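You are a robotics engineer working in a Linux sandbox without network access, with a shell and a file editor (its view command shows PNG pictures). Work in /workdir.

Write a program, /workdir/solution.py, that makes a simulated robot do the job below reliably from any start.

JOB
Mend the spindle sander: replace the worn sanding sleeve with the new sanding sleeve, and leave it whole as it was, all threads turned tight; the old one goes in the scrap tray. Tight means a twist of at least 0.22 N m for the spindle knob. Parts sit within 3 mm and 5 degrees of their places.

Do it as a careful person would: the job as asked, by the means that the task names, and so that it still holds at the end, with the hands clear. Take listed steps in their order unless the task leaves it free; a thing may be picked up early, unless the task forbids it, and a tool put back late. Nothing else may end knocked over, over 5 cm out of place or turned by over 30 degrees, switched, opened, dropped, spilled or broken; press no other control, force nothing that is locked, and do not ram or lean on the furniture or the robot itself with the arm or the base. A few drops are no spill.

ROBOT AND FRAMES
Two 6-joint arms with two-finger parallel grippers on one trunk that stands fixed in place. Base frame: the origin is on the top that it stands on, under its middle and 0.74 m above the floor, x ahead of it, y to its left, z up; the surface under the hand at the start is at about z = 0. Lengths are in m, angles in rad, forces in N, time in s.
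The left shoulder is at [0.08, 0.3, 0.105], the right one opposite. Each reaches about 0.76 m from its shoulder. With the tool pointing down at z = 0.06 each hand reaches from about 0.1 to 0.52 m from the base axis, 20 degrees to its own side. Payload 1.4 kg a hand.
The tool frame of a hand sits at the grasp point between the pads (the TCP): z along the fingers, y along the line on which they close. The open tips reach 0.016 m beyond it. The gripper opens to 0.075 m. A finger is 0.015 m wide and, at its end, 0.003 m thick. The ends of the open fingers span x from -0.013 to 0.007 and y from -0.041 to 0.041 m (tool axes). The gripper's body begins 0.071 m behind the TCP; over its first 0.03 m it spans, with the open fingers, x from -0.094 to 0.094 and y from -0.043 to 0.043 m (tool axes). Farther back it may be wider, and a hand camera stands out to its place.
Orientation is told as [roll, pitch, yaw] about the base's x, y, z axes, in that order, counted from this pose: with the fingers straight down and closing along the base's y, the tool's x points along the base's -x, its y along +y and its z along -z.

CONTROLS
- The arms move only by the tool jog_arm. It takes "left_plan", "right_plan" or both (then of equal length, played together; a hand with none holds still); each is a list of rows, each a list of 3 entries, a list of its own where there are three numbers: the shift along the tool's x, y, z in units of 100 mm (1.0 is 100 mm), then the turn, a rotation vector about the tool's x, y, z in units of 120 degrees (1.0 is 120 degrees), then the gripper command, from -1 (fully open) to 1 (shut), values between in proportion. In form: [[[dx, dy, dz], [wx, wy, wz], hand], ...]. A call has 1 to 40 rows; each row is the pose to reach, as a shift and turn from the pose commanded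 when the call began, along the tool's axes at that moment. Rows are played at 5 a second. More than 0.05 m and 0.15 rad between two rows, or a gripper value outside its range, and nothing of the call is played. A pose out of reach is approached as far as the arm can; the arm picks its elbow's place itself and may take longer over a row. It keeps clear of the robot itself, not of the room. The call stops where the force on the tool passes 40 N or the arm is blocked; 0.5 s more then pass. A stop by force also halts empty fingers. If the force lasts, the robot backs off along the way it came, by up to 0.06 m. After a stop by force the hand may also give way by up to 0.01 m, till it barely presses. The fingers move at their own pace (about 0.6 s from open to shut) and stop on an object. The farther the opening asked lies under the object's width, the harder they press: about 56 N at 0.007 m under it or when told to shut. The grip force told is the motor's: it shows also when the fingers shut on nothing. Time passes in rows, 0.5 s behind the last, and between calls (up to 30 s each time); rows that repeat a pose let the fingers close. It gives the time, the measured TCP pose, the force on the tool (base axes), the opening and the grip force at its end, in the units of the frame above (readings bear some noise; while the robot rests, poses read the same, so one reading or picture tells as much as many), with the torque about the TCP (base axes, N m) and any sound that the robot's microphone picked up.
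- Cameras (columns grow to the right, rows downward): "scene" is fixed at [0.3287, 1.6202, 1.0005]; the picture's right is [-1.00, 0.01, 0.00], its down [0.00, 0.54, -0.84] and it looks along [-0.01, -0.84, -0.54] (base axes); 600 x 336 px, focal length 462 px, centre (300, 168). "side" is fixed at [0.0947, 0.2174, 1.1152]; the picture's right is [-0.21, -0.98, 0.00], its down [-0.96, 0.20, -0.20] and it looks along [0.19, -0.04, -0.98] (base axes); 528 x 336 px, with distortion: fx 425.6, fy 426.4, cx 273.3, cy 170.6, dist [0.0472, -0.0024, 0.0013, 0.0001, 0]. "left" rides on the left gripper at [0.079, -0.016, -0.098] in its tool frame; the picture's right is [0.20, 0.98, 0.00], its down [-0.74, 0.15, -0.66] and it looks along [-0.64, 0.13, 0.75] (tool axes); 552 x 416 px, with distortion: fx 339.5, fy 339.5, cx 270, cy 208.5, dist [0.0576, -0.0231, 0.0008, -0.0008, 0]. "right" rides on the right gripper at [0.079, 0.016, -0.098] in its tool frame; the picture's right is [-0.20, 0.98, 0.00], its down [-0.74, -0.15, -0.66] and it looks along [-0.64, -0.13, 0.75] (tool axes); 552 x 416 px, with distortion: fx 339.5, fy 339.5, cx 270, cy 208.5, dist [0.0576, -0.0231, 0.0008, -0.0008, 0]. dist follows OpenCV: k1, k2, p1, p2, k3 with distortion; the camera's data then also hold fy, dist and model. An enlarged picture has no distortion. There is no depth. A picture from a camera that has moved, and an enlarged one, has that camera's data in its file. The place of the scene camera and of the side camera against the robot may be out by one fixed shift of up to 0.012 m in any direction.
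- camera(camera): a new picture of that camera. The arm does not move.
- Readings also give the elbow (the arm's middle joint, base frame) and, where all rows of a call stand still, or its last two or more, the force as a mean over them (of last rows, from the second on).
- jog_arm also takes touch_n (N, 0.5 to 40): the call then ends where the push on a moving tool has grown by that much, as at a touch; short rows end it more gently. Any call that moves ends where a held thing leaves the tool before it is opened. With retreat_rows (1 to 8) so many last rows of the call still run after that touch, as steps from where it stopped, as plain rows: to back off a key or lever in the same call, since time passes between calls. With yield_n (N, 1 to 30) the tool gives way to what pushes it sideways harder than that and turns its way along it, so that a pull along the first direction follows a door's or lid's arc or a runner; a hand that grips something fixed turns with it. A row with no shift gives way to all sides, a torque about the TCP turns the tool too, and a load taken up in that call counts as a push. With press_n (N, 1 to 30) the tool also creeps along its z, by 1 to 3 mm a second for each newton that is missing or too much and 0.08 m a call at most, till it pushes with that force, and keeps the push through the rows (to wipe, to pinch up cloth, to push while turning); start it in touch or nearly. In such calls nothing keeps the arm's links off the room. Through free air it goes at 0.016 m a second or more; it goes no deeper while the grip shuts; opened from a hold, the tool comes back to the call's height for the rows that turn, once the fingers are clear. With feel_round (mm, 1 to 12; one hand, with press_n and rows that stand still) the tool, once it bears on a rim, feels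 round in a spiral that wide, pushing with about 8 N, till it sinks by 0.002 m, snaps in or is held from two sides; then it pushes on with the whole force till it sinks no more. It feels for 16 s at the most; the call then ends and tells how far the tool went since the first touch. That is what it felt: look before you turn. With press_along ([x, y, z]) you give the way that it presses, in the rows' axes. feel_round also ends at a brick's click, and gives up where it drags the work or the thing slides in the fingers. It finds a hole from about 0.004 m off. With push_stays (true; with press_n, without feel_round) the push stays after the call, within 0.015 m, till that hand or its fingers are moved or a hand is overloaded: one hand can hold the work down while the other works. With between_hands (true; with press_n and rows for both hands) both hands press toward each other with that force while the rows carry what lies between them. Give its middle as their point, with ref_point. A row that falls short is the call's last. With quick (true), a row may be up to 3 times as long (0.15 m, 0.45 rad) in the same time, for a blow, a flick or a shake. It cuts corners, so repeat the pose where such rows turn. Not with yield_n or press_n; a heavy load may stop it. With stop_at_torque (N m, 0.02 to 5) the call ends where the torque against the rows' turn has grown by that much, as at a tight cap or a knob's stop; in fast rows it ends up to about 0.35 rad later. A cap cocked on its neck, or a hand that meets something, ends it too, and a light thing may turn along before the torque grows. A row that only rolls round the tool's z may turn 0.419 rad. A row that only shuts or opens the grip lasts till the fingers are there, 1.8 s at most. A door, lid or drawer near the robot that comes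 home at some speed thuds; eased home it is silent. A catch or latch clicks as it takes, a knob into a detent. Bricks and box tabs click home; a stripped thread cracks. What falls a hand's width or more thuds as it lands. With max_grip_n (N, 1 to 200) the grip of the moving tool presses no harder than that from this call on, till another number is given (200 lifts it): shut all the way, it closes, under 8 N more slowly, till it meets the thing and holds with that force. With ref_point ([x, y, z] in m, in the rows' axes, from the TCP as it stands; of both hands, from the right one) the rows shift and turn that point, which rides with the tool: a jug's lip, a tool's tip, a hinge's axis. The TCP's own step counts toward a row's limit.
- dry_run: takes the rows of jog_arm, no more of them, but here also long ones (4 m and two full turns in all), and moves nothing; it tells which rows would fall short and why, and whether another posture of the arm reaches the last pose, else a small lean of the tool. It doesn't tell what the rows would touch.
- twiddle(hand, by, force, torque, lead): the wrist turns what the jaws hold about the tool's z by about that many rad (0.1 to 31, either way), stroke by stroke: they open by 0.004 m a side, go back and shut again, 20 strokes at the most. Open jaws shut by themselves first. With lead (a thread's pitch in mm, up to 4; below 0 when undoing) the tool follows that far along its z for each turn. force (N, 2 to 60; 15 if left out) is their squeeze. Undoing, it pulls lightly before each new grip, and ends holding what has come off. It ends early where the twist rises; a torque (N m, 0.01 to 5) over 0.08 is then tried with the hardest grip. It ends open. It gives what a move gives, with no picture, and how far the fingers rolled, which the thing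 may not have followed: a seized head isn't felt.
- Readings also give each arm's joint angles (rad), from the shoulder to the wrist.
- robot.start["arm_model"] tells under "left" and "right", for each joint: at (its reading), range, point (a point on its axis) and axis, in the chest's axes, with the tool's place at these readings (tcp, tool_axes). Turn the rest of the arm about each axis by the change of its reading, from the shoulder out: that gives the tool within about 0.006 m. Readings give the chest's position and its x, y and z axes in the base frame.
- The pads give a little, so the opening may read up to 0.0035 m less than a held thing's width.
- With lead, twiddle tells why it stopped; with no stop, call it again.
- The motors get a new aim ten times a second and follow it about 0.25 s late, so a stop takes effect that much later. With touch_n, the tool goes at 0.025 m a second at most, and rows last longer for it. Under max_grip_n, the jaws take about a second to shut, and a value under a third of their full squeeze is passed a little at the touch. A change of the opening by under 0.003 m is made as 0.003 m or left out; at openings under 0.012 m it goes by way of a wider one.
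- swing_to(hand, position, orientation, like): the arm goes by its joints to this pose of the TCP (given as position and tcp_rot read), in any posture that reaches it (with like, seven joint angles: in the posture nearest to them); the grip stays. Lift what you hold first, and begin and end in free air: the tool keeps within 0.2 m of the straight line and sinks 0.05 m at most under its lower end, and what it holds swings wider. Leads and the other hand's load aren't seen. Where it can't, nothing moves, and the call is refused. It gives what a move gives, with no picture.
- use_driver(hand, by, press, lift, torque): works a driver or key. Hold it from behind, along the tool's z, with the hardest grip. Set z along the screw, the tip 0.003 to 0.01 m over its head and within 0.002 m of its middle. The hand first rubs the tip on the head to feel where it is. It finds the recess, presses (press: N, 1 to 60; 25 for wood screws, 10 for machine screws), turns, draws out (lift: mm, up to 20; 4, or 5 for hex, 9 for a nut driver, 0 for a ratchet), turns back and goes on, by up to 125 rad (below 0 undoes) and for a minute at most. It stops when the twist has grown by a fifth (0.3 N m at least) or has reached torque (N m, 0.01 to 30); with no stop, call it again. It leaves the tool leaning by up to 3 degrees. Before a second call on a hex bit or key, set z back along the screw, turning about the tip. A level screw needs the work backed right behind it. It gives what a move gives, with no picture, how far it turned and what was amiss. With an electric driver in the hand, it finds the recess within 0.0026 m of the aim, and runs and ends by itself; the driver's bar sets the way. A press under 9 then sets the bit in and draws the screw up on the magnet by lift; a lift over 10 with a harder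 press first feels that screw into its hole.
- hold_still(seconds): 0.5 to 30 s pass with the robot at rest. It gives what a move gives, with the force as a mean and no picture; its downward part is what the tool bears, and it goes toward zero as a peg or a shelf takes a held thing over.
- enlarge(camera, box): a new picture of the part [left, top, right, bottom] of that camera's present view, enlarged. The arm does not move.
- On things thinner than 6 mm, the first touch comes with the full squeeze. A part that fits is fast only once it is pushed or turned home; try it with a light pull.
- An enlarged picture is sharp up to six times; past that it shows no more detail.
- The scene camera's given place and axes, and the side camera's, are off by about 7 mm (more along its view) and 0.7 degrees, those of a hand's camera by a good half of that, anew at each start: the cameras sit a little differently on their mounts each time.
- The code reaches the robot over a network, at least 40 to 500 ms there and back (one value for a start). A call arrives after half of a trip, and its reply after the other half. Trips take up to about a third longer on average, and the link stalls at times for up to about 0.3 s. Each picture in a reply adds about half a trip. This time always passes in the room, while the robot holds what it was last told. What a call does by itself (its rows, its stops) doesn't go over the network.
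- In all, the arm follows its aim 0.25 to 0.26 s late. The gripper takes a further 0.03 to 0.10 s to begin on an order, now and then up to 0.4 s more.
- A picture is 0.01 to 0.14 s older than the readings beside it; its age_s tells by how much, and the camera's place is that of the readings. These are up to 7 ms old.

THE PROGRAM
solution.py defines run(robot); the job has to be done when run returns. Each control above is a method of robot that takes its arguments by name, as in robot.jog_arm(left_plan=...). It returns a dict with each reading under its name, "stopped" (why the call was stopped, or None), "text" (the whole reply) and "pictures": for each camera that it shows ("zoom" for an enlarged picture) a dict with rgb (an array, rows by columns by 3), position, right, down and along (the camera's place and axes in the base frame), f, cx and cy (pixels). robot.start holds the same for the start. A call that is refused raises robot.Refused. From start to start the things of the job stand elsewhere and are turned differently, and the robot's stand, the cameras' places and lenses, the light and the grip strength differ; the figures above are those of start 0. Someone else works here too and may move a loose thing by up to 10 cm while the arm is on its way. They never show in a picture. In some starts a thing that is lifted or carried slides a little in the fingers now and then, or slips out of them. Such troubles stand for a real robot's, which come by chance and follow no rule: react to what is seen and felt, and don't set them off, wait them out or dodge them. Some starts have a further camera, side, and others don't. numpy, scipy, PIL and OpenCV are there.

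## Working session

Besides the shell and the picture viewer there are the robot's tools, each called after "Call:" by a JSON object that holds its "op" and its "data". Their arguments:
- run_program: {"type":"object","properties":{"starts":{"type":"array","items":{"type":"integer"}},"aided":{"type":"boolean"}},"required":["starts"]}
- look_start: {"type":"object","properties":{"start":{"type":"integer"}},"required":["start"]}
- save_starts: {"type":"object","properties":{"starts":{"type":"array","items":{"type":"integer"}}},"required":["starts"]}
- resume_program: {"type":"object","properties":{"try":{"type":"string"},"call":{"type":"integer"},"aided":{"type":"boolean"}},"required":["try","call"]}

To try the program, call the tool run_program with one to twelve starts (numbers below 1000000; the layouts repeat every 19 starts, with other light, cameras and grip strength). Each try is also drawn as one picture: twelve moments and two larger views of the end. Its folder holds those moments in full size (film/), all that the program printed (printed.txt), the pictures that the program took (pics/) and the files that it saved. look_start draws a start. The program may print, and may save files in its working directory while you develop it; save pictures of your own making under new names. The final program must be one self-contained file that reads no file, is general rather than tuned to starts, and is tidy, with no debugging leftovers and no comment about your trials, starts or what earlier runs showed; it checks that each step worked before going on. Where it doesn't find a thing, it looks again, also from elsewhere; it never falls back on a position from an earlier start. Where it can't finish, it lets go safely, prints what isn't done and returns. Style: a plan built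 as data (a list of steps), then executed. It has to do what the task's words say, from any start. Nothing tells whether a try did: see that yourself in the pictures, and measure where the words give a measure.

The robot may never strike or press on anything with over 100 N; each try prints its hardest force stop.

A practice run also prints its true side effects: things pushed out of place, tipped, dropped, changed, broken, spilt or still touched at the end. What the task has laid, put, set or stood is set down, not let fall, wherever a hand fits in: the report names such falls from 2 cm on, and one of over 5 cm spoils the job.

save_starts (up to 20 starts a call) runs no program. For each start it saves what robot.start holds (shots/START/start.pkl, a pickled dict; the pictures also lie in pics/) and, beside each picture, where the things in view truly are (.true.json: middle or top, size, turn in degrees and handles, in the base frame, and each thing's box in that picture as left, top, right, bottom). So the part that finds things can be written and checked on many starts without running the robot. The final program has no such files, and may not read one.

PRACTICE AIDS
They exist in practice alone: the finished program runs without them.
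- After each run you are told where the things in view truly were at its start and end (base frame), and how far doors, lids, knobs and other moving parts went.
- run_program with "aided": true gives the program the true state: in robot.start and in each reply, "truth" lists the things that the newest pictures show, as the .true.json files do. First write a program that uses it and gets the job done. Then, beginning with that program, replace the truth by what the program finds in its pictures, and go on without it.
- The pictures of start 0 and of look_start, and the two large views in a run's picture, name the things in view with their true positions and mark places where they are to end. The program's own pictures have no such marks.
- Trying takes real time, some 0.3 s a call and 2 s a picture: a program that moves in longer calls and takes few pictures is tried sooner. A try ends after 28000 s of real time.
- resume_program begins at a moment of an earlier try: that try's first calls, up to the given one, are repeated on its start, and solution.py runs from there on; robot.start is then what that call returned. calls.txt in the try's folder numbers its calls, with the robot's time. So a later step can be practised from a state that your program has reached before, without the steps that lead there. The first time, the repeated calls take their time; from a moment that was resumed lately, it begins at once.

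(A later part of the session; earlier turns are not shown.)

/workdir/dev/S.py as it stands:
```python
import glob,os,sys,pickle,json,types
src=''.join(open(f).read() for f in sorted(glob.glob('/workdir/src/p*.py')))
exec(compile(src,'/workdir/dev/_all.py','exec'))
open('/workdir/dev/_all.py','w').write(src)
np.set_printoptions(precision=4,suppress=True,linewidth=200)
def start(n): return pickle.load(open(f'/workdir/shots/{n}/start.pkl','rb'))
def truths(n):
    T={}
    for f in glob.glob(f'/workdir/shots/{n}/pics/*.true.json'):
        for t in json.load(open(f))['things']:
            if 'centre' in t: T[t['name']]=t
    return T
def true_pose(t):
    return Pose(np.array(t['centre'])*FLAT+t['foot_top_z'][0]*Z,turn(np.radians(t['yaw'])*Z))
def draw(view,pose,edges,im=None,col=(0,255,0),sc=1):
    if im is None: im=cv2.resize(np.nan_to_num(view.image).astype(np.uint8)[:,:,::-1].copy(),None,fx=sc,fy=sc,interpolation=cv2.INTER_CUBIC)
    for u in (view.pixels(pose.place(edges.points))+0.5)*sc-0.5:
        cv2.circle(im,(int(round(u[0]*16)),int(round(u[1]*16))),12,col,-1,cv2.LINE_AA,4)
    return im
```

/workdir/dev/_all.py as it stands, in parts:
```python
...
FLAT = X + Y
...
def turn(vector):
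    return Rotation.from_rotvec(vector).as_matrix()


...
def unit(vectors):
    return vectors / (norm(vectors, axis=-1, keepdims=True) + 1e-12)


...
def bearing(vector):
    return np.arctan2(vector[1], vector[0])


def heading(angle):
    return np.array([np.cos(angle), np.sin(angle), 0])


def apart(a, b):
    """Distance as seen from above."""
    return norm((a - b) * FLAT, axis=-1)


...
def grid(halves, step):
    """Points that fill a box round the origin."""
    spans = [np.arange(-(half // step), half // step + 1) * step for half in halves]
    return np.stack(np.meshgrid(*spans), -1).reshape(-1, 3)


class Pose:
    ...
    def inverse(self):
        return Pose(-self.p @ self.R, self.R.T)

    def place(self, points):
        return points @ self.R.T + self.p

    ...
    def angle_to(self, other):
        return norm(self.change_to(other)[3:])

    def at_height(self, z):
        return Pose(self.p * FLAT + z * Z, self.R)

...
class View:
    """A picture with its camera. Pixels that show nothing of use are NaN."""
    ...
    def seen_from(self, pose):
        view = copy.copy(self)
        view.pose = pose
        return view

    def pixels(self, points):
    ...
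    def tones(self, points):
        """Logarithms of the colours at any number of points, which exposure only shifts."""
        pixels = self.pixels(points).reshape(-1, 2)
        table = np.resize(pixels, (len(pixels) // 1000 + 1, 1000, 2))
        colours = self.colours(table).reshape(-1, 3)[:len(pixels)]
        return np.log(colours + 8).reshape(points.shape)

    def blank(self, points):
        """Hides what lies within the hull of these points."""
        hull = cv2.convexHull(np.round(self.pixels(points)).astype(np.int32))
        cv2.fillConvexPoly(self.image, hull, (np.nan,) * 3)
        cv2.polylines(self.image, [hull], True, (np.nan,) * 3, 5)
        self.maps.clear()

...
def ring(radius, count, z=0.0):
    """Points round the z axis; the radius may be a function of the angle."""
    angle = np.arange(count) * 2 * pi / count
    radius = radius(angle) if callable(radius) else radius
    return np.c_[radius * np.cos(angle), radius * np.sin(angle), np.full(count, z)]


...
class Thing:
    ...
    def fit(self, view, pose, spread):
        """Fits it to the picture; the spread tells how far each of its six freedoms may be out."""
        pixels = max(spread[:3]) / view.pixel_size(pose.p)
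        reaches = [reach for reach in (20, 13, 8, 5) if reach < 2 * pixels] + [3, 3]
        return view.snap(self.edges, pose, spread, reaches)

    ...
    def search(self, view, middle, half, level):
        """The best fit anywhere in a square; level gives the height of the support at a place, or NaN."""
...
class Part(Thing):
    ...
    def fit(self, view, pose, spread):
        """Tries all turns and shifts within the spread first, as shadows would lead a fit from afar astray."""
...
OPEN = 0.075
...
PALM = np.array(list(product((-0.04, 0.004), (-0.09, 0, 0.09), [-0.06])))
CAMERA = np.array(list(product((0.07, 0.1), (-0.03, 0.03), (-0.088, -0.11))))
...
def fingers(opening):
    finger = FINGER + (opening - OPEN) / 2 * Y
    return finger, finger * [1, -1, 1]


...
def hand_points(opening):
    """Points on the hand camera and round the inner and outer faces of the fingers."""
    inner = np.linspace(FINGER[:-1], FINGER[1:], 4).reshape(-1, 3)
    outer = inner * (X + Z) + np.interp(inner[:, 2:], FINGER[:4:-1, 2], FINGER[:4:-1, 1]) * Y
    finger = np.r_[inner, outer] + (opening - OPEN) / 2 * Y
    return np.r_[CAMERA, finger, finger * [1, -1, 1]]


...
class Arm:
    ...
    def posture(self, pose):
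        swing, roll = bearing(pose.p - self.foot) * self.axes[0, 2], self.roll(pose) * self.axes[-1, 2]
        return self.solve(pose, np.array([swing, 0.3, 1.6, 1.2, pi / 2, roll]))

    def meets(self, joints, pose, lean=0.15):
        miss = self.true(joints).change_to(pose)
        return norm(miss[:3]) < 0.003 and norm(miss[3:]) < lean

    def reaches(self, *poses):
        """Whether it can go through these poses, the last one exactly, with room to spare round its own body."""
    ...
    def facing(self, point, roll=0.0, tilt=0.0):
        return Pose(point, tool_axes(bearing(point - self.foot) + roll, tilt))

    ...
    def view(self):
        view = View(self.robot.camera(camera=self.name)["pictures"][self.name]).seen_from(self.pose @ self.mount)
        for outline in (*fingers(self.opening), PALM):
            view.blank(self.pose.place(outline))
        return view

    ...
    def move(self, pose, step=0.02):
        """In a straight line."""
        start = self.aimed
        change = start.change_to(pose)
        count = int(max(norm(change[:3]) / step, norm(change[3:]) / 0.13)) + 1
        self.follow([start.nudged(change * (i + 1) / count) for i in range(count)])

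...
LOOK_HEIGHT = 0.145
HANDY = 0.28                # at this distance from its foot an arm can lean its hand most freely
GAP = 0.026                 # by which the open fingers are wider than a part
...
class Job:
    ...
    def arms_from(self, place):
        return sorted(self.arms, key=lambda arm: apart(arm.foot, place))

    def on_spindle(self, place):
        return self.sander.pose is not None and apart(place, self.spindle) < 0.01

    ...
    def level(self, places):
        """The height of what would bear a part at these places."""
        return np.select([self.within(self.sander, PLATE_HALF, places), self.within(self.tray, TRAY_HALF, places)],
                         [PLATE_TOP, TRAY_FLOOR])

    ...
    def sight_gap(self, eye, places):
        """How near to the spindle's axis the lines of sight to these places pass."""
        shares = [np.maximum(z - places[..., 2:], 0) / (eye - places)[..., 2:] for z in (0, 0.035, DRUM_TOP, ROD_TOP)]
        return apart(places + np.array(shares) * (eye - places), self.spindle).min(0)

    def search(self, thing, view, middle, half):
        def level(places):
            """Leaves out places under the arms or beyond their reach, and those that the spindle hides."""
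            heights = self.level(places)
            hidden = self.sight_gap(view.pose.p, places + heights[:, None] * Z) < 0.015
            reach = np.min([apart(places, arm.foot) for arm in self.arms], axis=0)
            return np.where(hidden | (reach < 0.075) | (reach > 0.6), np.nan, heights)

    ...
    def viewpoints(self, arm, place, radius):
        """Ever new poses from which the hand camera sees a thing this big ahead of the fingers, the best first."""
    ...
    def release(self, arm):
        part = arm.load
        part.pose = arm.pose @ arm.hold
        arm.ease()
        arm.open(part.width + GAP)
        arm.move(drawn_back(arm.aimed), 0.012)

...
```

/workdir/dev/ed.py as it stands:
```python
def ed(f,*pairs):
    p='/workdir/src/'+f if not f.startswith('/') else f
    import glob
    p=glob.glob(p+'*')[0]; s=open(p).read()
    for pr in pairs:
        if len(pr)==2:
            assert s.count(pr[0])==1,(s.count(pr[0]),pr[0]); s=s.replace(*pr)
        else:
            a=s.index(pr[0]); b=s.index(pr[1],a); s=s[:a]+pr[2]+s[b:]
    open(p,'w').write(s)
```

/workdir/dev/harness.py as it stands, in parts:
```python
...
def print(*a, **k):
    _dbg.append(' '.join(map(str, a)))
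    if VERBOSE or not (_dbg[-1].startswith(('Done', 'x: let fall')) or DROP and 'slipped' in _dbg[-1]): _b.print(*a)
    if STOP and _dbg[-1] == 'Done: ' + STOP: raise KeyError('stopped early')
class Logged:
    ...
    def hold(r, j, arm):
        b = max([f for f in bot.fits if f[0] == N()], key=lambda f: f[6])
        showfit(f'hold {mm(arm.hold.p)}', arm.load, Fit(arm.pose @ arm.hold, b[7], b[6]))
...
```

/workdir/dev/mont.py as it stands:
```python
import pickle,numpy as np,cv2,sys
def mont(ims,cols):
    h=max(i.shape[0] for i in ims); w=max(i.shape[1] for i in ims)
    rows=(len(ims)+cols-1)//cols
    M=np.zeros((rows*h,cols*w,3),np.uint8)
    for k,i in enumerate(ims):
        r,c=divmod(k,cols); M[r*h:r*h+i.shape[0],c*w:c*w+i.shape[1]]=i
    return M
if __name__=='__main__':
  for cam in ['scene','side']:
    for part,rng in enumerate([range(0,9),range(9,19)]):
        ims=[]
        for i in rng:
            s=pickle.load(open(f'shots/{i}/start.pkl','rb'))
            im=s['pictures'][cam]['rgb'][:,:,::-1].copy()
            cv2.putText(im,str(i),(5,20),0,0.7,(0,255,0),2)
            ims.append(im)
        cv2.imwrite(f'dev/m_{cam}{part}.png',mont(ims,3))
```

```bash
cd /workdir/dev; export OPENBLAS_NUM_THREADS=1; cat > t_vp3.py <<'E'
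from D import *
class Mock:
    Refused=RuntimeError; start=start(1)
    def dry_run(s,**k): return {'text':''}
j=Job(Mock())
V=View(Mock.start['pictures']['left'])
def visible(a,pose,w):
    v=View(Mock.start['pictures'][a.name]).seen_from(pose@a.mount)
    for o in (*fingers(OPEN),PALM): v.blank(pose.place(o))
    pts=w.place(ring(0.023,16,0.002)); ok=np.isfinite(v.tones(pts)[:,0])
    eye=v.pose.p; ok&=j.sight_gap(eye,pts)>0.0215
    return ok.mean()>0.7 and abs(unit(eye-w.p)@w.R[:,2])>0.45
def vps(a,here,place,radius,axis,asides,gap,wt,old=False):
    def cost(pose):
        cam=pose@a.mount; x,y,z=cam.inverse().place(place)
        c=norm([x/2,y+0.42*z-0.8*radius])/max(z,0.01)+z
        if axis is not None: c-=wt*abs(unit(cam.p-place)@axis)
        return c
    toward,taken=bearing(place-a.foot),[here]
    poses=[a.facing(a.foot+d*heading(toward+s)+LOOK_HEIGHT*Z,r,t) for d,s,r,t in product((0.15,0.2,0.25,0.3),asides,(0,0.7,-0.7,1.4,-1.4),(0,0.25,0.5))]
    S=lambda p: unit((p@a.mount).p-place)
    for pose in sorted(poses,key=cost)[:60]:
        new=all(pose.angle_to(o)>0.5 or apart(pose.p,o.p)>0.1 for o in taken) if old else all(norm(S(pose)-S(o))>gap for o in taken)
        if new and pose.p[0]>0.1 and a.meets(a.posture(pose),pose,0.01):
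            taken.append(pose); yield pose
variants=eval(sys.argv[1])
for asides,gap,wt,old in variants:
  tot=[0,0,0]; lines=[]
  for at in ((0.27,-0.035),(0.272,0.161),(0.3,-0.2),(0.24,0.08)):
    j.sander.pose=Pose([*at,0]); line=''
    arms=j.arms_from(j.spindle)
    first=[(a,p) for a,n in zip(arms,(5,2)) for p in islice(vps(a,a.facing(j.spindle+0.11*Z),j.spindle,0.023,None,asides,gap,wt,old),n)]
    for az in np.arange(-180,180,20):
        yaw=bearing(arms[0].foot-j.spindle)+np.radians(az)
        w=Pose(j.spindle+0.036*Z+0.026*heading(yaw),turn(yaw*Z)@turn(1.45*Y))
        seen=[(a,p) for a,p in first if visible(a,p,w)]
        conf=False
        if seen:
            a,p=seen[0]; conf=any(visible(a,q,w) for q in islice(vps(a,p,w.p,0.023,w.R[:,2],asides,gap,wt,old),3))
        line+=(str(len(seen)) if seen else '.')+('+' if conf else ' '); tot[0]+=1; tot[1]+=bool(seen); tot[2]+=conf
    lines.append(line)
  print(asides,gap,wt,old,tot); print('\n'.join(lines),flush=True)
E
A3="(0,0.35,-0.35)"; A5="(0,0.35,-0.35,0.7,-0.7)"
(python t_vp3.py "[($A3,0,0,True),($A3,0,0.4,True),($A3,0.3,0.4,False)]" > a.txt &  python t_vp3.py "[($A3,0.4,0.4,False),($A5,0.4,0.4,False),($A5,0.3,0.6,False)]" > b.txt; wait); cat a.txt b.txt
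```

```text
(0, 0.35, -0.35) 0 0 True [72, 52, 39]
1+1+1+3 3 3 2+3+1+1+2+2+1+1 1 . . . 
. . . . . . . 1+1+1+1+3+2+2+2+2+2+. 
. . 1+2+2+2+3 3+2+1+1+2 1 . . . 1+1 
1 . . . 1 1 2+1+1+. 1+1+2 3+3+2+2+2+
(0, 0.35, -0.35) 0 0.4 True [72, 52, 47]
1+1+1+3 3 3+2+3+1+1+2+2+1+1+1 . . . 
. . . . . . . 1+1+1+1+3+2+2+2+2+2+. 
. . 1+2+2+2+3+3+2+1+1+2+1 . . . 1+1+
1+. . . 1 1+2+1+1+. 1+1+2+3+3+2+2+2+
(0, 0.35, -0.35) 0.3 0.4 False [72, 58, 51]
. 1+1+3 3 3+4+3+3+2+3+3+2+2+1 . . . 
. . . . 1+1+2+3+3+3+2+2+2+2+2+2+2+1 
. . 1+2+2+2+3+3+3+3+3+4+3+1+1+. 1 1 
1+. . . 1 1+2+2+2+1+2+2+2+2+3+2+2+2+
(0, 0.35, -0.35) 0.4 0.4 False [72, 57, 45]
. 1+1+2 3 4+5+4+4+3+3+2+1+1+1 . . . 
. . . 1 1 1+1+2+2+2+2+3+3+3+3+3+2+1 
. . . 2+2 3+4+4+4+3+2+2+2+1 1 . . 1 
1 . . . 1 1+2+2+2+1+2+2+2+2+3+2+2+2+
(0, 0.35, -0.35, 0.7, -0.7) 0.4 0.4 False [72, 57, 45]
. 1+1+2 3 4+5+4+4+3+3+2+1+1+1 . . . 
. . . 1 1 1+1+2+2+2+2+3+3+3+3+3+2+1 
. . . 2+2 3+4+4+4+3+2+2+2+1 1 . . 1 
1 . . . 1 1+2+2+2+1+2+2+2+2+3+2+2+2+
(0, 0.35, -0.35, 0.7, -0.7) 0.3 0.6 False [72, 58, 51]
. 1+1+3 3 3+4+3+3+2+3+3+2+2+1 . . . 
. . . . 1+1+2+3+3+3+2+2+2+2+2+2+2+1 
. . 1+2+2+2+3+3+3+3+3+4+3+1+1+. 1 1 
1+. . . 1 1+2+2+2+1+2+2+2+2+3+2+2+2+
```

```bash
cd /workdir; cat runs/044_start2001/printed.txt; grep -n -E "EXP|STOP|plan|x:|search washer|closed" runs/044_start2001/debug.txt | cut -c1-190 | tail -70
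```

```text
EXP r 47 b 171 call 196 -> (-50,11) z 16 tilt 0 found after 9 calls
EXP r 47 b 106 call 259 -> (-10,46) z 16 tilt 0 found after 12 calls
EXP r 45 b 143 call 328 -> (-15,15) z 33 tilt 90 found after 12 calls
EXP r 43 b -51 call 437 -> (17,-24) z 37 tilt 76 found after 35 calls
x: the washer is not where it should be
x: the washer is nowhere to be seen
x: the washer is not where it should be
x: the washer is nowhere to be seen
Not done: x; x; lay the washer aside; put the worn sleeve in the scrap tray; put the new sleeve on the drum; put the washer back; x; x; x; x; x
calls 686 pictures 145 cpu 1409
252:x: the washer is not where it should be
255:   [483] search washer share 0.11 n 15 at [ 316.6 -232.8   14.1] tilt 0.0 err [ 26.4 -74.9 -20.8] yaw 21.0 truetilt 76 z [0.004, 0.069]
257:   [486] search washer share 0.32 n 23 at [ 292.4 -342.8    0.3] tilt 0.0 err [   2.2 -184.9  -34.6] yaw 21.0 truetilt 76 z [0.004, 0.069]
259:   [489] search washer share 0.29 n 28 at [ 312.7 -219.3   21.3] tilt 12.3 err [ 22.3 -61.8 -13.6] yaw 21.0 truetilt 76 z [0.004, 0.069]
262:   [492] search washer share 0.81 n 76 at [ 289.3 -153.8   34.2] tilt 74.2 err [ 0.3  2.5 -2.2] yaw 21.0 truetilt 76 z [0.004, 0.069]
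265:   [495] search washer share 0.09 n 18 at [ 328.7 -154.2   14.9] tilt 0.0 err [ 38.5   3.8 -20. ] yaw 21.0 truetilt 76 z [0.004, 0.069]
268:   [498] search washer share 0.22 n 24 at [ 307.4 -179.4   23.6] tilt 29.6 err [ 16.2 -21.7 -11.6] yaw 21.0 truetilt 76 z [0.004, 0.069]
271:   [501] search washer share 0.22 n 29 at [ 311.1 -148.3   37.9] tilt 84.1 err [19.1 10.7  1.1] yaw 21.0 truetilt 76 z [0.004, 0.069]
274:   [505] search washer share 0.20 n 31 at [247.7 -55.8  25.2] tilt 32.4 err [-42.9 103.2 -10. ] yaw 21.0 truetilt 76 z [0.004, 0.069]
277:   [508] search washer share 0.19 n 31 at [244.5 -68.5  14.2] tilt 0.2 err [-45.6  89.5 -20.7] yaw 21.0 truetilt 76 z [0.004, 0.069]
278:   [511] search washer share 0.64 n 55 at [206.8 -18.3  25.3] tilt 32.4 err [-83.8 140.7 -10. ] yaw 21.0 truetilt 76 z [0.004, 0.069]
279:   [511] search washer share 0.71 n 50 at [ 380.8 -654.8   26.4] tilt 86.9 err [  92.  -495.2  -10.5] yaw 21.0 truetilt 76 z [0.004, 0.069]
280:   [514] search washer share 0.07 n 10 at [ 271.8 -706.3    7.5] tilt 14.0 err [ -17.9 -548.6  -27.5] yaw 21.0 truetilt 76 z [0.004, 0.069]
281:   [517] search washer share 0.05 n 8 at [ 332.7 -714.2   -1. ] tilt 0.0 err [  42.6 -556.3  -35.9] yaw 21.0 truetilt 76 z [0.004, 0.069]
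284:   [520] search washer share 0.27 n 30 at [234.7 -26.5  27.7] tilt 34.0 err [-54.3 131.2  -7.6] yaw 21.0 truetilt 76 z [0.004, 0.069]
286:   [523] search washer share 0.21 n 28 at [157.8 113.4  24.9] tilt 83.7 err [-133.8  269.9  -11.9] yaw 21.0 truetilt 76 z [0.004, 0.069]
288:   [527] search washer share 0.14 n 20 at [310.5 -79.2  14.1] tilt 0.2 err [ 20.3  78.7 -20.8] yaw 21.0 truetilt 76 z [0.004, 0.069]
289:   [530] search washer share 0.00 n 27 at [212.3  95.5   1.8] tilt 0.1 err [-77.9 253.5 -33.1] yaw 21.0 truetilt 76 z [0.004, 0.069]
290:   [533] search washer share 0.00 n 12 at [336.4 132.   -2.2] tilt 0.0 err [ 46.2 290.  -37.1] yaw 21.0 truetilt 76 z [0.004, 0.069]
291:   [536] search washer share 0.00 n 18 at [198.7 151.5   4.4] tilt 0.0 err [-91.4 309.5 -30.5] yaw 21.0 truetilt 76 z [0.004, 0.069]
292:   [539] search washer share 0.21 n 28 at [293.4 544.6  21.6] tilt 65.6 err [  3.8 704.4 -14.5] yaw 21.0 truetilt 76 z [0.004, 0.069]
293:   [542] search washer share 0.22 n 32 at [ 59.1 584.2  20.6] tilt 66.6 err [-231.1  744.1  -15.5] yaw 21.0 truetilt 76 z [0.004, 0.069]
296:   [546] search washer share 0.27 n 35 at [235.1 -83.7  34.3] tilt 88.9 err [-57.   73.4  -2.7] yaw 21.0 truetilt 76 z [0.004, 0.069]
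299:   [549] search washer share 0.48 n 52 at [ 289.3 -156.2   35.6] tilt 75.2 err [ 0.3  0.1 -0.9] yaw 21.0 truetilt 76 z [0.004, 0.069]
301:   [552] search washer share 0.06 n 12 at [ 533.5 -253.1    7. ] tilt 16.8 err [243.4 -95.8 -28. ] yaw 21.0 truetilt 76 z [0.004, 0.069]
303:   [555] search washer share 0.35 n 36 at [ 296.1 -159.8   32.4] tilt 71.1 err [ 4.3 -0.7 -3.9] yaw 21.0 truetilt 76 z [0.004, 0.069]
304:   [558] search washer share 0.03 n 4 at [ 417.8 -394.3   -0.2] tilt 0.0 err [ 127.6 -236.3  -35.1] yaw 21.0 truetilt 76 z [0.004, 0.069]
305:   [561] search washer share 0.07 n 11 at [ 329.4 -418.2   14.5] tilt 30.3 err [  39.4 -261.3  -20.7] yaw 21.0 truetilt 76 z [0.004, 0.069]
306:x: the washer is nowhere to be seen
309:   [564] search washer share 0.32 n 30 at [230.1 -89.9  33.6] tilt 39.6 err [-58.8  67.7  -1.8] yaw 21.0 truetilt 76 z [0.004, 0.069]
312:   [567] search washer share 0.16 n 25 at [ 299.5 -162.5   38.5] tilt 83.0 err [ 8.3 -2.7  1.8] yaw 21.0 truetilt 76 z [0.004, 0.069]
315:   [570] search washer share 0.20 n 18 at [ 316.2 -217.1   13.9] tilt 0.0 err [ 26.  -59.2 -21. ] yaw 21.0 truetilt 76 z [0.004, 0.069]
320:   [576] search washer share 0.14 n 25 at [ 302.4 -161.6   35.8] tilt 82.5 err [11.2 -1.8 -0.9] yaw 21.0 truetilt 76 z [0.004, 0.069]
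323:   [579] search washer share 0.13 n 20 at [ 305.1 -163.    26.6] tilt 30.6 err [15.8 -5.6 -8.6] yaw 21.0 truetilt 76 z [0.004, 0.069]
326:   [582] search washer share 0.24 n 25 at [ 313.7 -209.8   23.9] tilt 35.5 err [ 22.7 -51.  -11.4] yaw 21.0 truetilt 76 z [0.004, 0.069]
329:   [586] search washer share 0.30 n 37 at [226.2 -20.5  25.7] tilt 31.6 err [-63.  138.   -9.5] yaw 21.0 truetilt 76 z [0.004, 0.069]
332:   [589] search washer share 0.65 n 55 at [ 309.6 -195.1   20.7] tilt 4.7 err [ 19.4 -37.3 -14.2] yaw 21.0 truetilt 76 z [0.004, 0.069]
334:   [592] search washer share 0.26 n 33 at [ 307.7 -142.5   14.7] tilt 0.4 err [ 17.5  15.5 -20.2] yaw 21.0 truetilt 76 z [0.004, 0.069]
336:   [595] search washer share 0.86 n 43 at [ 298.3 -210.6   17.6] tilt 0.2 err [  8.1 -52.7 -17.3] yaw 21.0 truetilt 76 z [0.004, 0.069]
337:   [598] plan washer right grip [ 0.  0. 13.] tilt 0 from [ 298.3 -210.6   17.6] roll 1.04 to [ 272.1 -134.7   59. ] roll 0.86
339:   [602] search washer share 0.20 n 22 at [ 310.  -218.6   35.2] tilt 71.8 err [ 19.1 -62.5  -1.2] yaw 21.0 truetilt 76 z [0.004, 0.069]
340:x: the washer is not where it should be
343:   [607] search washer share 0.10 n 15 at [266.  -71.7  14.3] tilt 0.1 err [-24.1  86.2 -20.6] yaw 21.0 truetilt 76 z [0.004, 0.069]
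345:   [610] search washer share 0.30 n 27 at [ 315.  -236.8   31.9] tilt 49.7 err [ 23.6 -77.9  -3.8] yaw 21.0 truetilt 76 z [0.004, 0.069]
348:   [613] search washer share 0.24 n 21 at [ 313.6 -229.5   17.9] tilt 15.2 err [ 22.9 -71.4 -17.1] yaw 21.0 truetilt 76 z [0.004, 0.069]
351:   [616] search washer share 0.83 n 67 at [ 289.3 -153.6   34.4] tilt 73.7 err [ 0.3  2.7 -2. ] yaw 21.0 truetilt 76 z [0.004, 0.069]
354:   [619] search washer share 0.15 n 22 at [ 311.8 -130.6   24.9] tilt 32.8 err [ 22.4  26.5 -10.3] yaw 21.0 truetilt 76 z [0.004, 0.069]
357:   [622] search washer share 0.15 n 24 at [ 305.  -158.5   27.7] tilt 58.6 err [15.1 -2.4 -8.2] yaw 21.0 truetilt 76 z [0.004, 0.069]
360:   [625] search washer share 0.20 n 23 at [ 312.7 -207.    26.6] tilt 32.5 err [ 21.5 -48.5  -8.6] yaw 21.0 truetilt 76 z [0.004, 0.069]
363:   [629] search washer share 0.25 n 31 at [ 306.4 -146.3   15.6] tilt 0.3 err [ 16.2  11.6 -19.3] yaw 21.0 truetilt 76 z [0.004, 0.069]
366:   [632] search washer share 0.16 n 26 at [ 279.2 -259.9   13.3] tilt 0.1 err [ -11.  -102.   -21.6] yaw 21.0 truetilt 76 z [0.004, 0.069]
367:   [635] search washer share 0.61 n 47 at [ 246.4 -252.7   14.2] tilt 0.0 err [-43.8 -94.8 -20.7] yaw 21.0 truetilt 76 z [0.004, 0.069]
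368:   [635] search washer share 0.76 n 62 at [ 389.5 -660.3   21.3] tilt 49.3 err [  98.  -503.3  -14.4] yaw 21.0 truetilt 76 z [0.004, 0.069]
369:   [638] search washer share 0.05 n 8 at [ 350.5 -708.3    0.9] tilt 0.0 err [  60.3 -550.3  -34. ] yaw 21.0 truetilt 76 z [0.004, 0.069]
370:   [641] search washer share 0.02 n 4 at [ 505.5 -586.1   16.6] tilt 48.2 err [ 214.1 -427.1  -19. ] yaw 21.0 truetilt 76 z [0.004, 0.069]
373:   [644] search washer share 0.20 n 19 at [ 314.8 -231.4   20.6] tilt 23.5 err [ 24.1 -74.1 -14.5] yaw 21.0 truetilt 76 z [0.004, 0.069]
375:   [647] search washer share 0.24 n 18 at [ 313.7 -239.9   24.3] tilt 32.4 err [ 22.7 -81.1 -11. ] yaw 21.0 truetilt 76 z [0.004, 0.069]
377:   [651] search washer share 0.00 n 20 at [259.3 165.8   1.4] tilt 0.1 err [-30.9 323.8 -33.5] yaw 21.0 truetilt 76 z [0.004, 0.069]
378:   [654] search washer share 0.00 n 33 at [206.9 248.8   5.1] tilt 0.1 err [-83.2 406.7 -29.8] yaw 21.0 truetilt 76 z [0.004, 0.069]
379:   [657] search washer share 0.00 n 21 at [364.  284.8   0.7] tilt 0.2 err [ 73.8 442.7 -34.2] yaw 21.0 truetilt 76 z [0.004, 0.069]
380:   [660] search washer share 0.00 n 23 at [195.7 155.6   5.7] tilt 0.1 err [-94.5 313.6 -29.2] yaw 21.0 truetilt 76 z [0.004, 0.069]
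381:   [663] search washer share 0.30 n 36 at [333.3 524.1  17.6] tilt 46.5 err [ 44.3 681.1 -17.9] yaw 21.0 truetilt 76 z [0.004, 0.069]
382:   [666] search washer share 0.29 n 30 at [225.7 592.9   0.8] tilt 0.1 err [-64.5 750.8 -34.1] yaw 21.0 truetilt 76 z [0.004, 0.069]
385:   [670] search washer share 0.16 n 24 at [251.  -25.1  13.6] tilt 0.0 err [-39.2 132.8 -21.3] yaw 21.0 truetilt 76 z [0.004, 0.069]
388:   [673] search washer share 0.51 n 57 at [ 290.5 -156.6   35. ] tilt 74.9 err [ 1.5 -0.3 -1.4] yaw 21.0 truetilt 76 z [0.004, 0.069]
390:   [676] search washer share 0.05 n 7 at [ 519.5 -238.1    7.1] tilt 13.6 err [229.6 -80.5 -27.9] yaw 21.0 truetilt 76 z [0.004, 0.069]
392:   [679] search washer share 0.16 n 15 at [ 313.3 -233.9   14.1] tilt 0.1 err [ 23.2 -76.  -20.8] yaw 21.0 truetilt 76 z [0.004, 0.069]
393:   [682] search washer share 0.02 n 3 at [ 425.9 -385.7   -0.2] tilt 0.0 err [ 135.7 -227.8  -35.1] yaw 21.0 truetilt 76 z [0.004, 0.069]
394:   [685] search washer share 0.08 n 13 at [ 325.3 -419.1   14.4] tilt 31.9 err [  35.5 -262.2  -20.8] yaw 21.0 truetilt 76 z [0.004, 0.069]
395:x: the washer is nowhere to be seen
```

```bash
cd /workdir; sed -n 205,253p runs/044_start2001/debug.txt | grep -v sight | cut -c1-190; cd dev; python pics.py 044_start2001 "[589,595,602,616]"; cat pics.py
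```

```text
   [405] settled [-0.4 -0.   0. ]
   [412] lower left -0.1 lag [1.1 1.2 0.7] miss [-0.3 -0.4  0.1]
   [414] lower left 3.6 lag [0.2 0.9 8.5] miss [ 0.4  0.1 -3.6]
   [418] spindle washer share 0.82 n 57 at [ 271.5 -135.6   59. ] tilt 0.0 err [-0.7  0.1  0.1] yaw -19.0 truetilt 0 z [0.059, 0.063]
Done: x
   [420] plan washer right grip [0. 0. 6.] tilt 0 from [ 271.5 -135.6   59. ] roll -0.06 to [234.8 -36.2  14. ] roll 0.02
   [423] spindle washer share 0.78 n 56 at [ 271.4 -135.6   59.1] tilt 0.1 err [-0.8  0.1  0.2] yaw -19.0 truetilt 0 z [0.059, 0.063]
   [430] lower left -0.6 lag [0.5 0.4 2.1] miss [-0.3  0.   0.6]
   [431] spindle washer share 0.83 n 65 at [ 271.5 -135.6   58.7] tilt 0.0 err [-0.7  0.1 -0.2] yaw -19.0 truetilt 0 z [0.059, 0.063]
   [433] closed right on washer 0.046
x: let fall
   [443] spindle washer share 0.40 n 29 at [ 273.2 -134.7   60.1] tilt 0.0 err [-16.9  23.3  25.2] yaw 21.0 truetilt 76 z [0.004, 0.069]
   [443] search washer share 0.15 n 19 at [ 313.7 -236.1   31.4] tilt 49.5 err [ 22.9 -76.7  -4.3] yaw 21.0 truetilt 76 z [0.004, 0.069]
   [446] spindle washer share 0.28 n 27 at [ 274.1 -135.8   57.7] tilt 0.0 err [-16.   22.1  22.8] yaw 21.0 truetilt 76 z [0.004, 0.069]
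   [446] search washer share 0.25 n 30 at [250.  -26.6  12.9] tilt 0.1 err [-40.1 131.4 -22. ] yaw 21.0 truetilt 76 z [0.004, 0.069]
   [449] spindle washer share 0.00 n 34 at [ 272.  -134.2   65.7] tilt 0.0 err [-18.2  23.8  30.8] yaw 21.0 truetilt 76 z [0.004, 0.069]
   [449] search washer share 0.81 n 84 at [ 288.9 -157.    37.4] tilt 76.1 err [-0.  -0.7  1. ] yaw 21.0 truetilt 76 z [0.004, 0.069]
   [452] spindle washer share 0.24 n 27 at [ 272.8 -135.1   59.4] tilt 0.0 err [-17.4  22.9  24.5] yaw 21.0 truetilt 76 z [0.004, 0.069]
   [452] search washer share 0.14 n 20 at [ 290.  -163.8   30.7] tilt 51.0 err [ 0.6 -7.3 -5. ] yaw 21.0 truetilt 76 z [0.004, 0.069]
   [455] spindle washer share 0.41 n 32 at [ 272.7 -134.5   61.6] tilt 0.0 err [-17.4  23.5  26.7] yaw 21.0 truetilt 76 z [0.004, 0.069]
   [455] search washer share 0.12 n 22 at [ 322.4 -145.    37.3] tilt 79.3 err [30.3 12.3  0.7] yaw 21.0 truetilt 76 z [0.004, 0.069]
   [458] spindle washer share 0.00 n 32 at [ 273.3 -135.8   57.3] tilt 0.0 err [-16.9  22.1  22.4] yaw 21.0 truetilt 76 z [0.004, 0.069]
   [458] search washer share 0.22 n 26 at [ 315.7 -212.3   15.7] tilt 0.0 err [ 25.5 -54.4 -19.2] yaw 21.0 truetilt 76 z [0.004, 0.069]
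   [462] spindle washer share 0.30 n 27 at [ 273.4 -134.7   57. ] tilt 0.0 err [-16.8  23.2  22.1] yaw 21.0 truetilt 76 z [0.004, 0.069]
   [462] search washer share 0.25 n 34 at [240.5 -20.8  14.3] tilt 0.2 err [-49.7 137.1 -20.6] yaw 21.0 truetilt 76 z [0.004, 0.069]
   [465] spindle washer share 0.21 n 21 at [ 272.6 -133.8   57.6] tilt 0.0 err [-17.6  24.1  22.7] yaw 21.0 truetilt 76 z [0.004, 0.069]
   [465] search washer share 0.63 n 56 at [ 310.5 -197.5   19.8] tilt 2.6 err [ 20.2 -39.6 -15.1] yaw 21.0 truetilt 76 z [0.004, 0.069]
   [468] search washer share 0.28 n 34 at [ 308.1 -196.1   31. ] tilt 47.3 err [ 18.8 -36.9  -4.6] yaw 21.0 truetilt 76 z [0.004, 0.069]
   [471] search washer share 0.76 n 39 at [ 298.8 -210.    17.9] tilt 0.2 err [  8.7 -52.1 -17. ] yaw 21.0 truetilt 76 z [0.004, 0.069]
EXP r 43 b -51 call 437 -> (17,-24) z 37 tilt 76 found after 35 calls
   [474] plan washer right grip [ 0.  0. 13.] tilt 0 from [ 298.8 -210.    17.9] roll 1.04 to [ 272.1 -134.7   59. ] roll 0.08
   [478] search washer share 0.17 n 19 at [ 312.3 -229.3   28.3] tilt 31.8 err [ 21.2 -71.9  -6.9] yaw 21.0 truetilt 76 z [0.004, 0.069]
x: the washer is not where it should be
from D import *
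run=sys.argv[1]; L=pickle.load(open(f'/workdir/runs/{run}/log.pkl','rb')); ims=[]
for n in eval(sys.argv[2]):
    if L[n][0]=='camera': ims.append(label(cv2.resize(list(L[n][2]['pictures'].values())[0]['rgb'][:,:,::-1].copy(),(552,416)),f'{n}'))
cv2.imwrite('v.png',mont(ims,min(3,len(ims))))
```

View /workdir/dev/v.png

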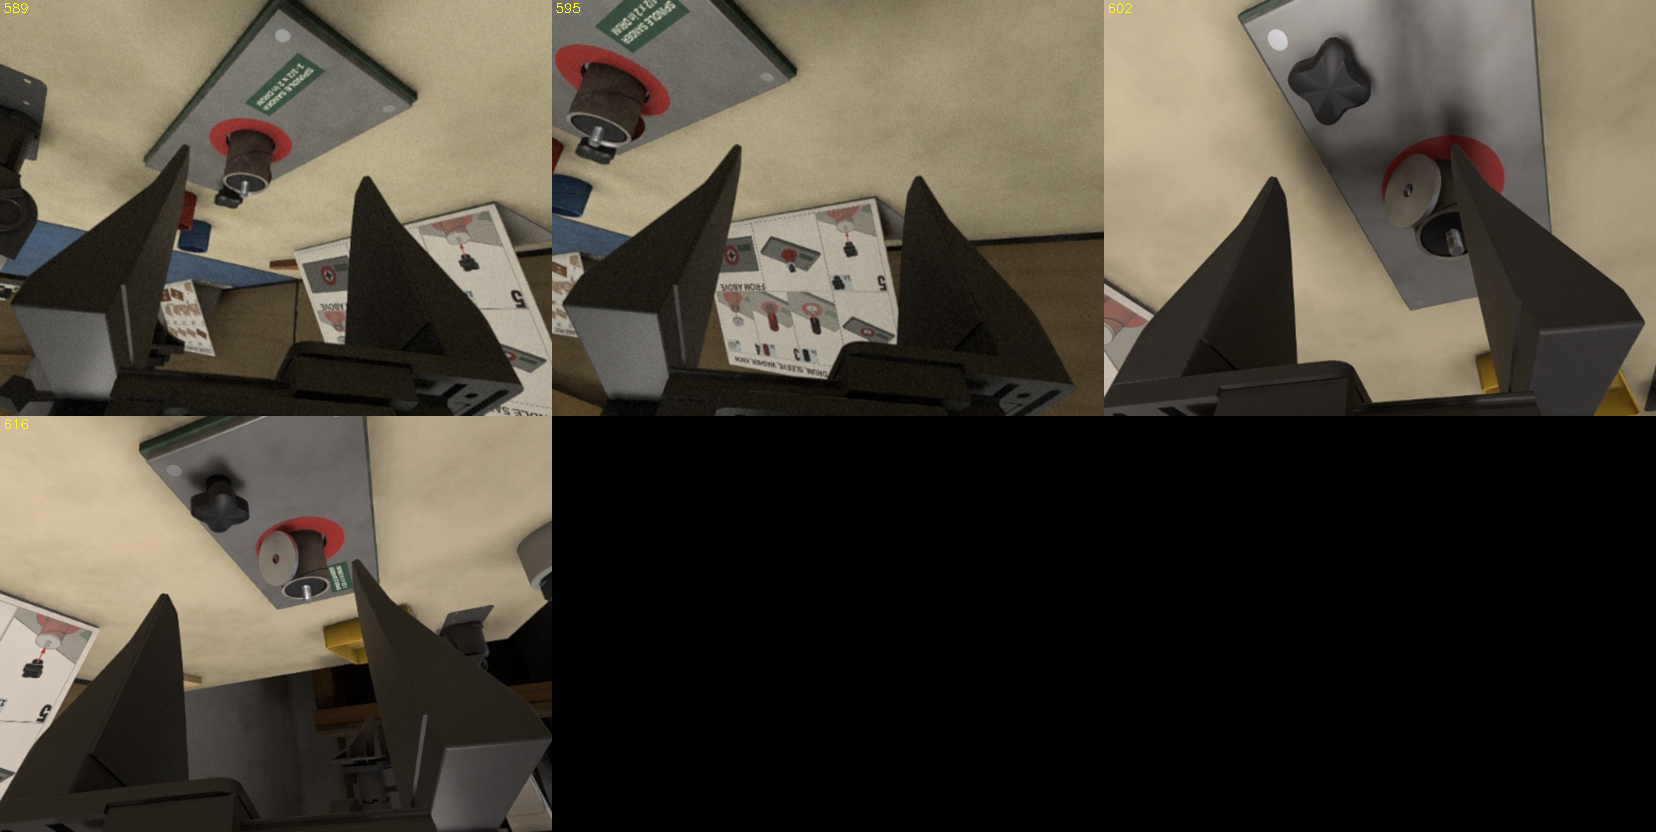

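```bash
cd /workdir/dev; export OPENBLAS_NUM_THREADS=1; cp -r ../src src_v5; python - <<'E'
from ed import ed
ed('p3',
('''    def search(self, view, middle, half, level):
        """The best fit anywhere in a square; level gives the height of the support at a place, or NaN."""''',
'''    def search(self, view, middle, half, level=lambda places: 0, possible=lambda places: True):
        """The best fit at any possible place in a square; level gives the height of the support there."""'''),
('''        places = places[np.all(abs(view.pixels(places) - view.size / 2) < view.size * 0.6, axis=1)]
''','''        places = places[possible(places) & np.all(abs(view.pixels(places) - view.size / 2) < view.size * 0.6, axis=1)]
'''),
('if np.isfinite(level(fit.pose.p[None])))','if possible(fit.pose.p))'))
ed('p4',
('''# The outline of an open finger, and the corners of the palm and of the hand camera, in the tool frame.''',
 '''# In the tool frame: the outline of an open finger, the corners of the palm and of the camera, and the body's front.'''),
('''(-0.088, -0.11))))
''','''(-0.088, -0.11))))
BODY = grid((0.094, 0.043, 0), 0.0134) - 0.071 * Z
'''),
('''"""Points on the hand camera and round the inner and outer faces of the fingers."""''','''"""Points on the gripper's body and camera, and round the inner and outer faces of the fingers."""'''),
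('np.r_[CAMERA, finger,','np.r_[BODY, CAMERA, finger,'))
ed('p5',
('''        self.roll = 0.0     # of the wrist, for taking and laying things
''','''        self.roll = 0.0     # of the wrist, for taking and laying things
        self.blocked = []   # places where setting down has failed
'''),
('''        return [Pose(spot) for spot in sorted(spots, key=lambda spot: abs(apart(spot, arm.foot) - HANDY))]
''','''        spots.sort(key=lambda spot: abs(apart(spot, arm.foot) - HANDY) + sum(apart(spot, at) < 0.02 for at in self.blocked))
        return [Pose(spot) for spot in spots]
'''),
('''    def search(self, thing, view, middle, half):''','''    def fit_on_spindle''','''    def search(self, thing, view, middle, half):
        def possible(places):
            """Neither hidden by the spindle, nor under the arms or beyond their reach."""
            reach = np.min([apart(places, arm.foot) for arm in self.arms], axis=0)
            return (self.sight_gap(view.pose.p, places) > 0.015) & (0.075 < reach) & (reach < 0.6)

        for other in self.parts:
            if other is not thing and other.pose and not self.on_spindle(other.pose.p):
                view.blank(other.pose.place(other.body.points))
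        if thing in self.parts:
            return thing.search(view, middle, half, self.level, possible)
        return thing.search(view, middle, half)

'''),
('''    def viewpoints(self, arm, place, radius):''','''    def hints''','''    def viewpoints(self, arm, thing, place):
        """Poses from which the hand camera sees a thing ahead of the fingers, each from a new side, the best first."""
        def side(pose):
            return unit((pose @ arm.mount).p - place)

        def cost(pose):
            x, y, z = (pose @ arm.mount).inverse().place(place)
            return norm([x / 2, y + 0.42 * z - 0.8 * thing.radius]) / max(z, 0.01) + z - 0.4 * abs(side(pose) @ face)

        face = thing.pose.R[:, 2] * FLAT if thing is self.washer else np.zeros(3)
        toward, taken = bearing(place - arm.foot), [side(arm.pose)]
        poses = [arm.facing(arm.foot + distance * heading(toward + aside) + LOOK_HEIGHT * Z, roll, tilt)
                 for distance, aside, roll, tilt in product((0.15, 0.2, 0.25, 0.3), (0, 0.35, -0.35),
                                                            (0, 0.7, -0.7, 1.4, -1.4), (0, 0.25, 0.5))]
        for pose in sorted(poses, key=cost)[:60]:
            if norm(side(pose) - taken, axis=1).min() > 0.3 and pose.p[0] > 0.1 and arm.reaches(pose):
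                taken.append(side(pose))
                yield pose

'''),
('self.viewpoints(arm, place, thing.radius)','self.viewpoints(arm, thing, place)'),
('[thing.pose.p] * 2, (5, 2))','[thing.pose.p] * 2, (6, 3))'),
('''            hand = np.concatenate([at.place(hand_points(part.width + GAP)) for at in (tool, back)])
''','''            hand = np.concatenate([at.place(hand_points(part.width + gap)) for at in (tool, back) for gap in (0, GAP)])
'''),
('''        part, tool = arm.load, end @ arm.hold.inverse()
        arm.move(tool.at_height(arm.pose.p[2]))
''','''        part, tool = arm.load, end @ arm.hold.inverse()
        self.blocked.append(end.p)
        arm.move(tool.at_height(arm.pose.p[2]))
'''),
('''        self.release(arm)
        part.pose = end
''','''        self.release(arm)
        self.blocked.pop()
        part.pose = end
'''))
E
cat S.py; cd ..; awk 'length>120' src/*.py
```

```text
import glob,os,sys,pickle,json,types
src=''.join(open(f).read() for f in sorted(glob.glob('/workdir/src/p*.py')))
exec(compile(src,'/workdir/dev/_all.py','exec'))
open('/workdir/dev/_all.py','w').write(src)
np.set_printoptions(precision=4,suppress=True,linewidth=200)
def start(n): return pickle.load(open(f'/workdir/shots/{n}/start.pkl','rb'))
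def truths(n):
    T={}
    for f in glob.glob(f'/workdir/shots/{n}/pics/*.true.json'):
        for t in json.load(open(f))['things']:
            if 'centre' in t: T[t['name']]=t
    return T
def true_pose(t):
    return Pose(np.array(t['centre'])*FLAT+t['foot_top_z'][0]*Z,turn(np.radians(t['yaw'])*Z))
def draw(view,pose,edges,im=None,col=(0,255,0),sc=1):
    if im is None: im=cv2.resize(np.nan_to_num(view.image).astype(np.uint8)[:,:,::-1].copy(),None,fx=sc,fy=sc,interpolation=cv2.INTER_CUBIC)
    for u in (view.pixels(pose.place(edges.points))+0.5)*sc-0.5:
        cv2.circle(im,(int(round(u[0]*16)),int(round(u[1]*16))),12,col,-1,cv2.LINE_AA,4)
    return im
        spots.sort(key=lambda spot: abs(apart(spot, arm.foot) - HANDY) + sum(apart(spot, at) < 0.02 for at in self.blocked))
```

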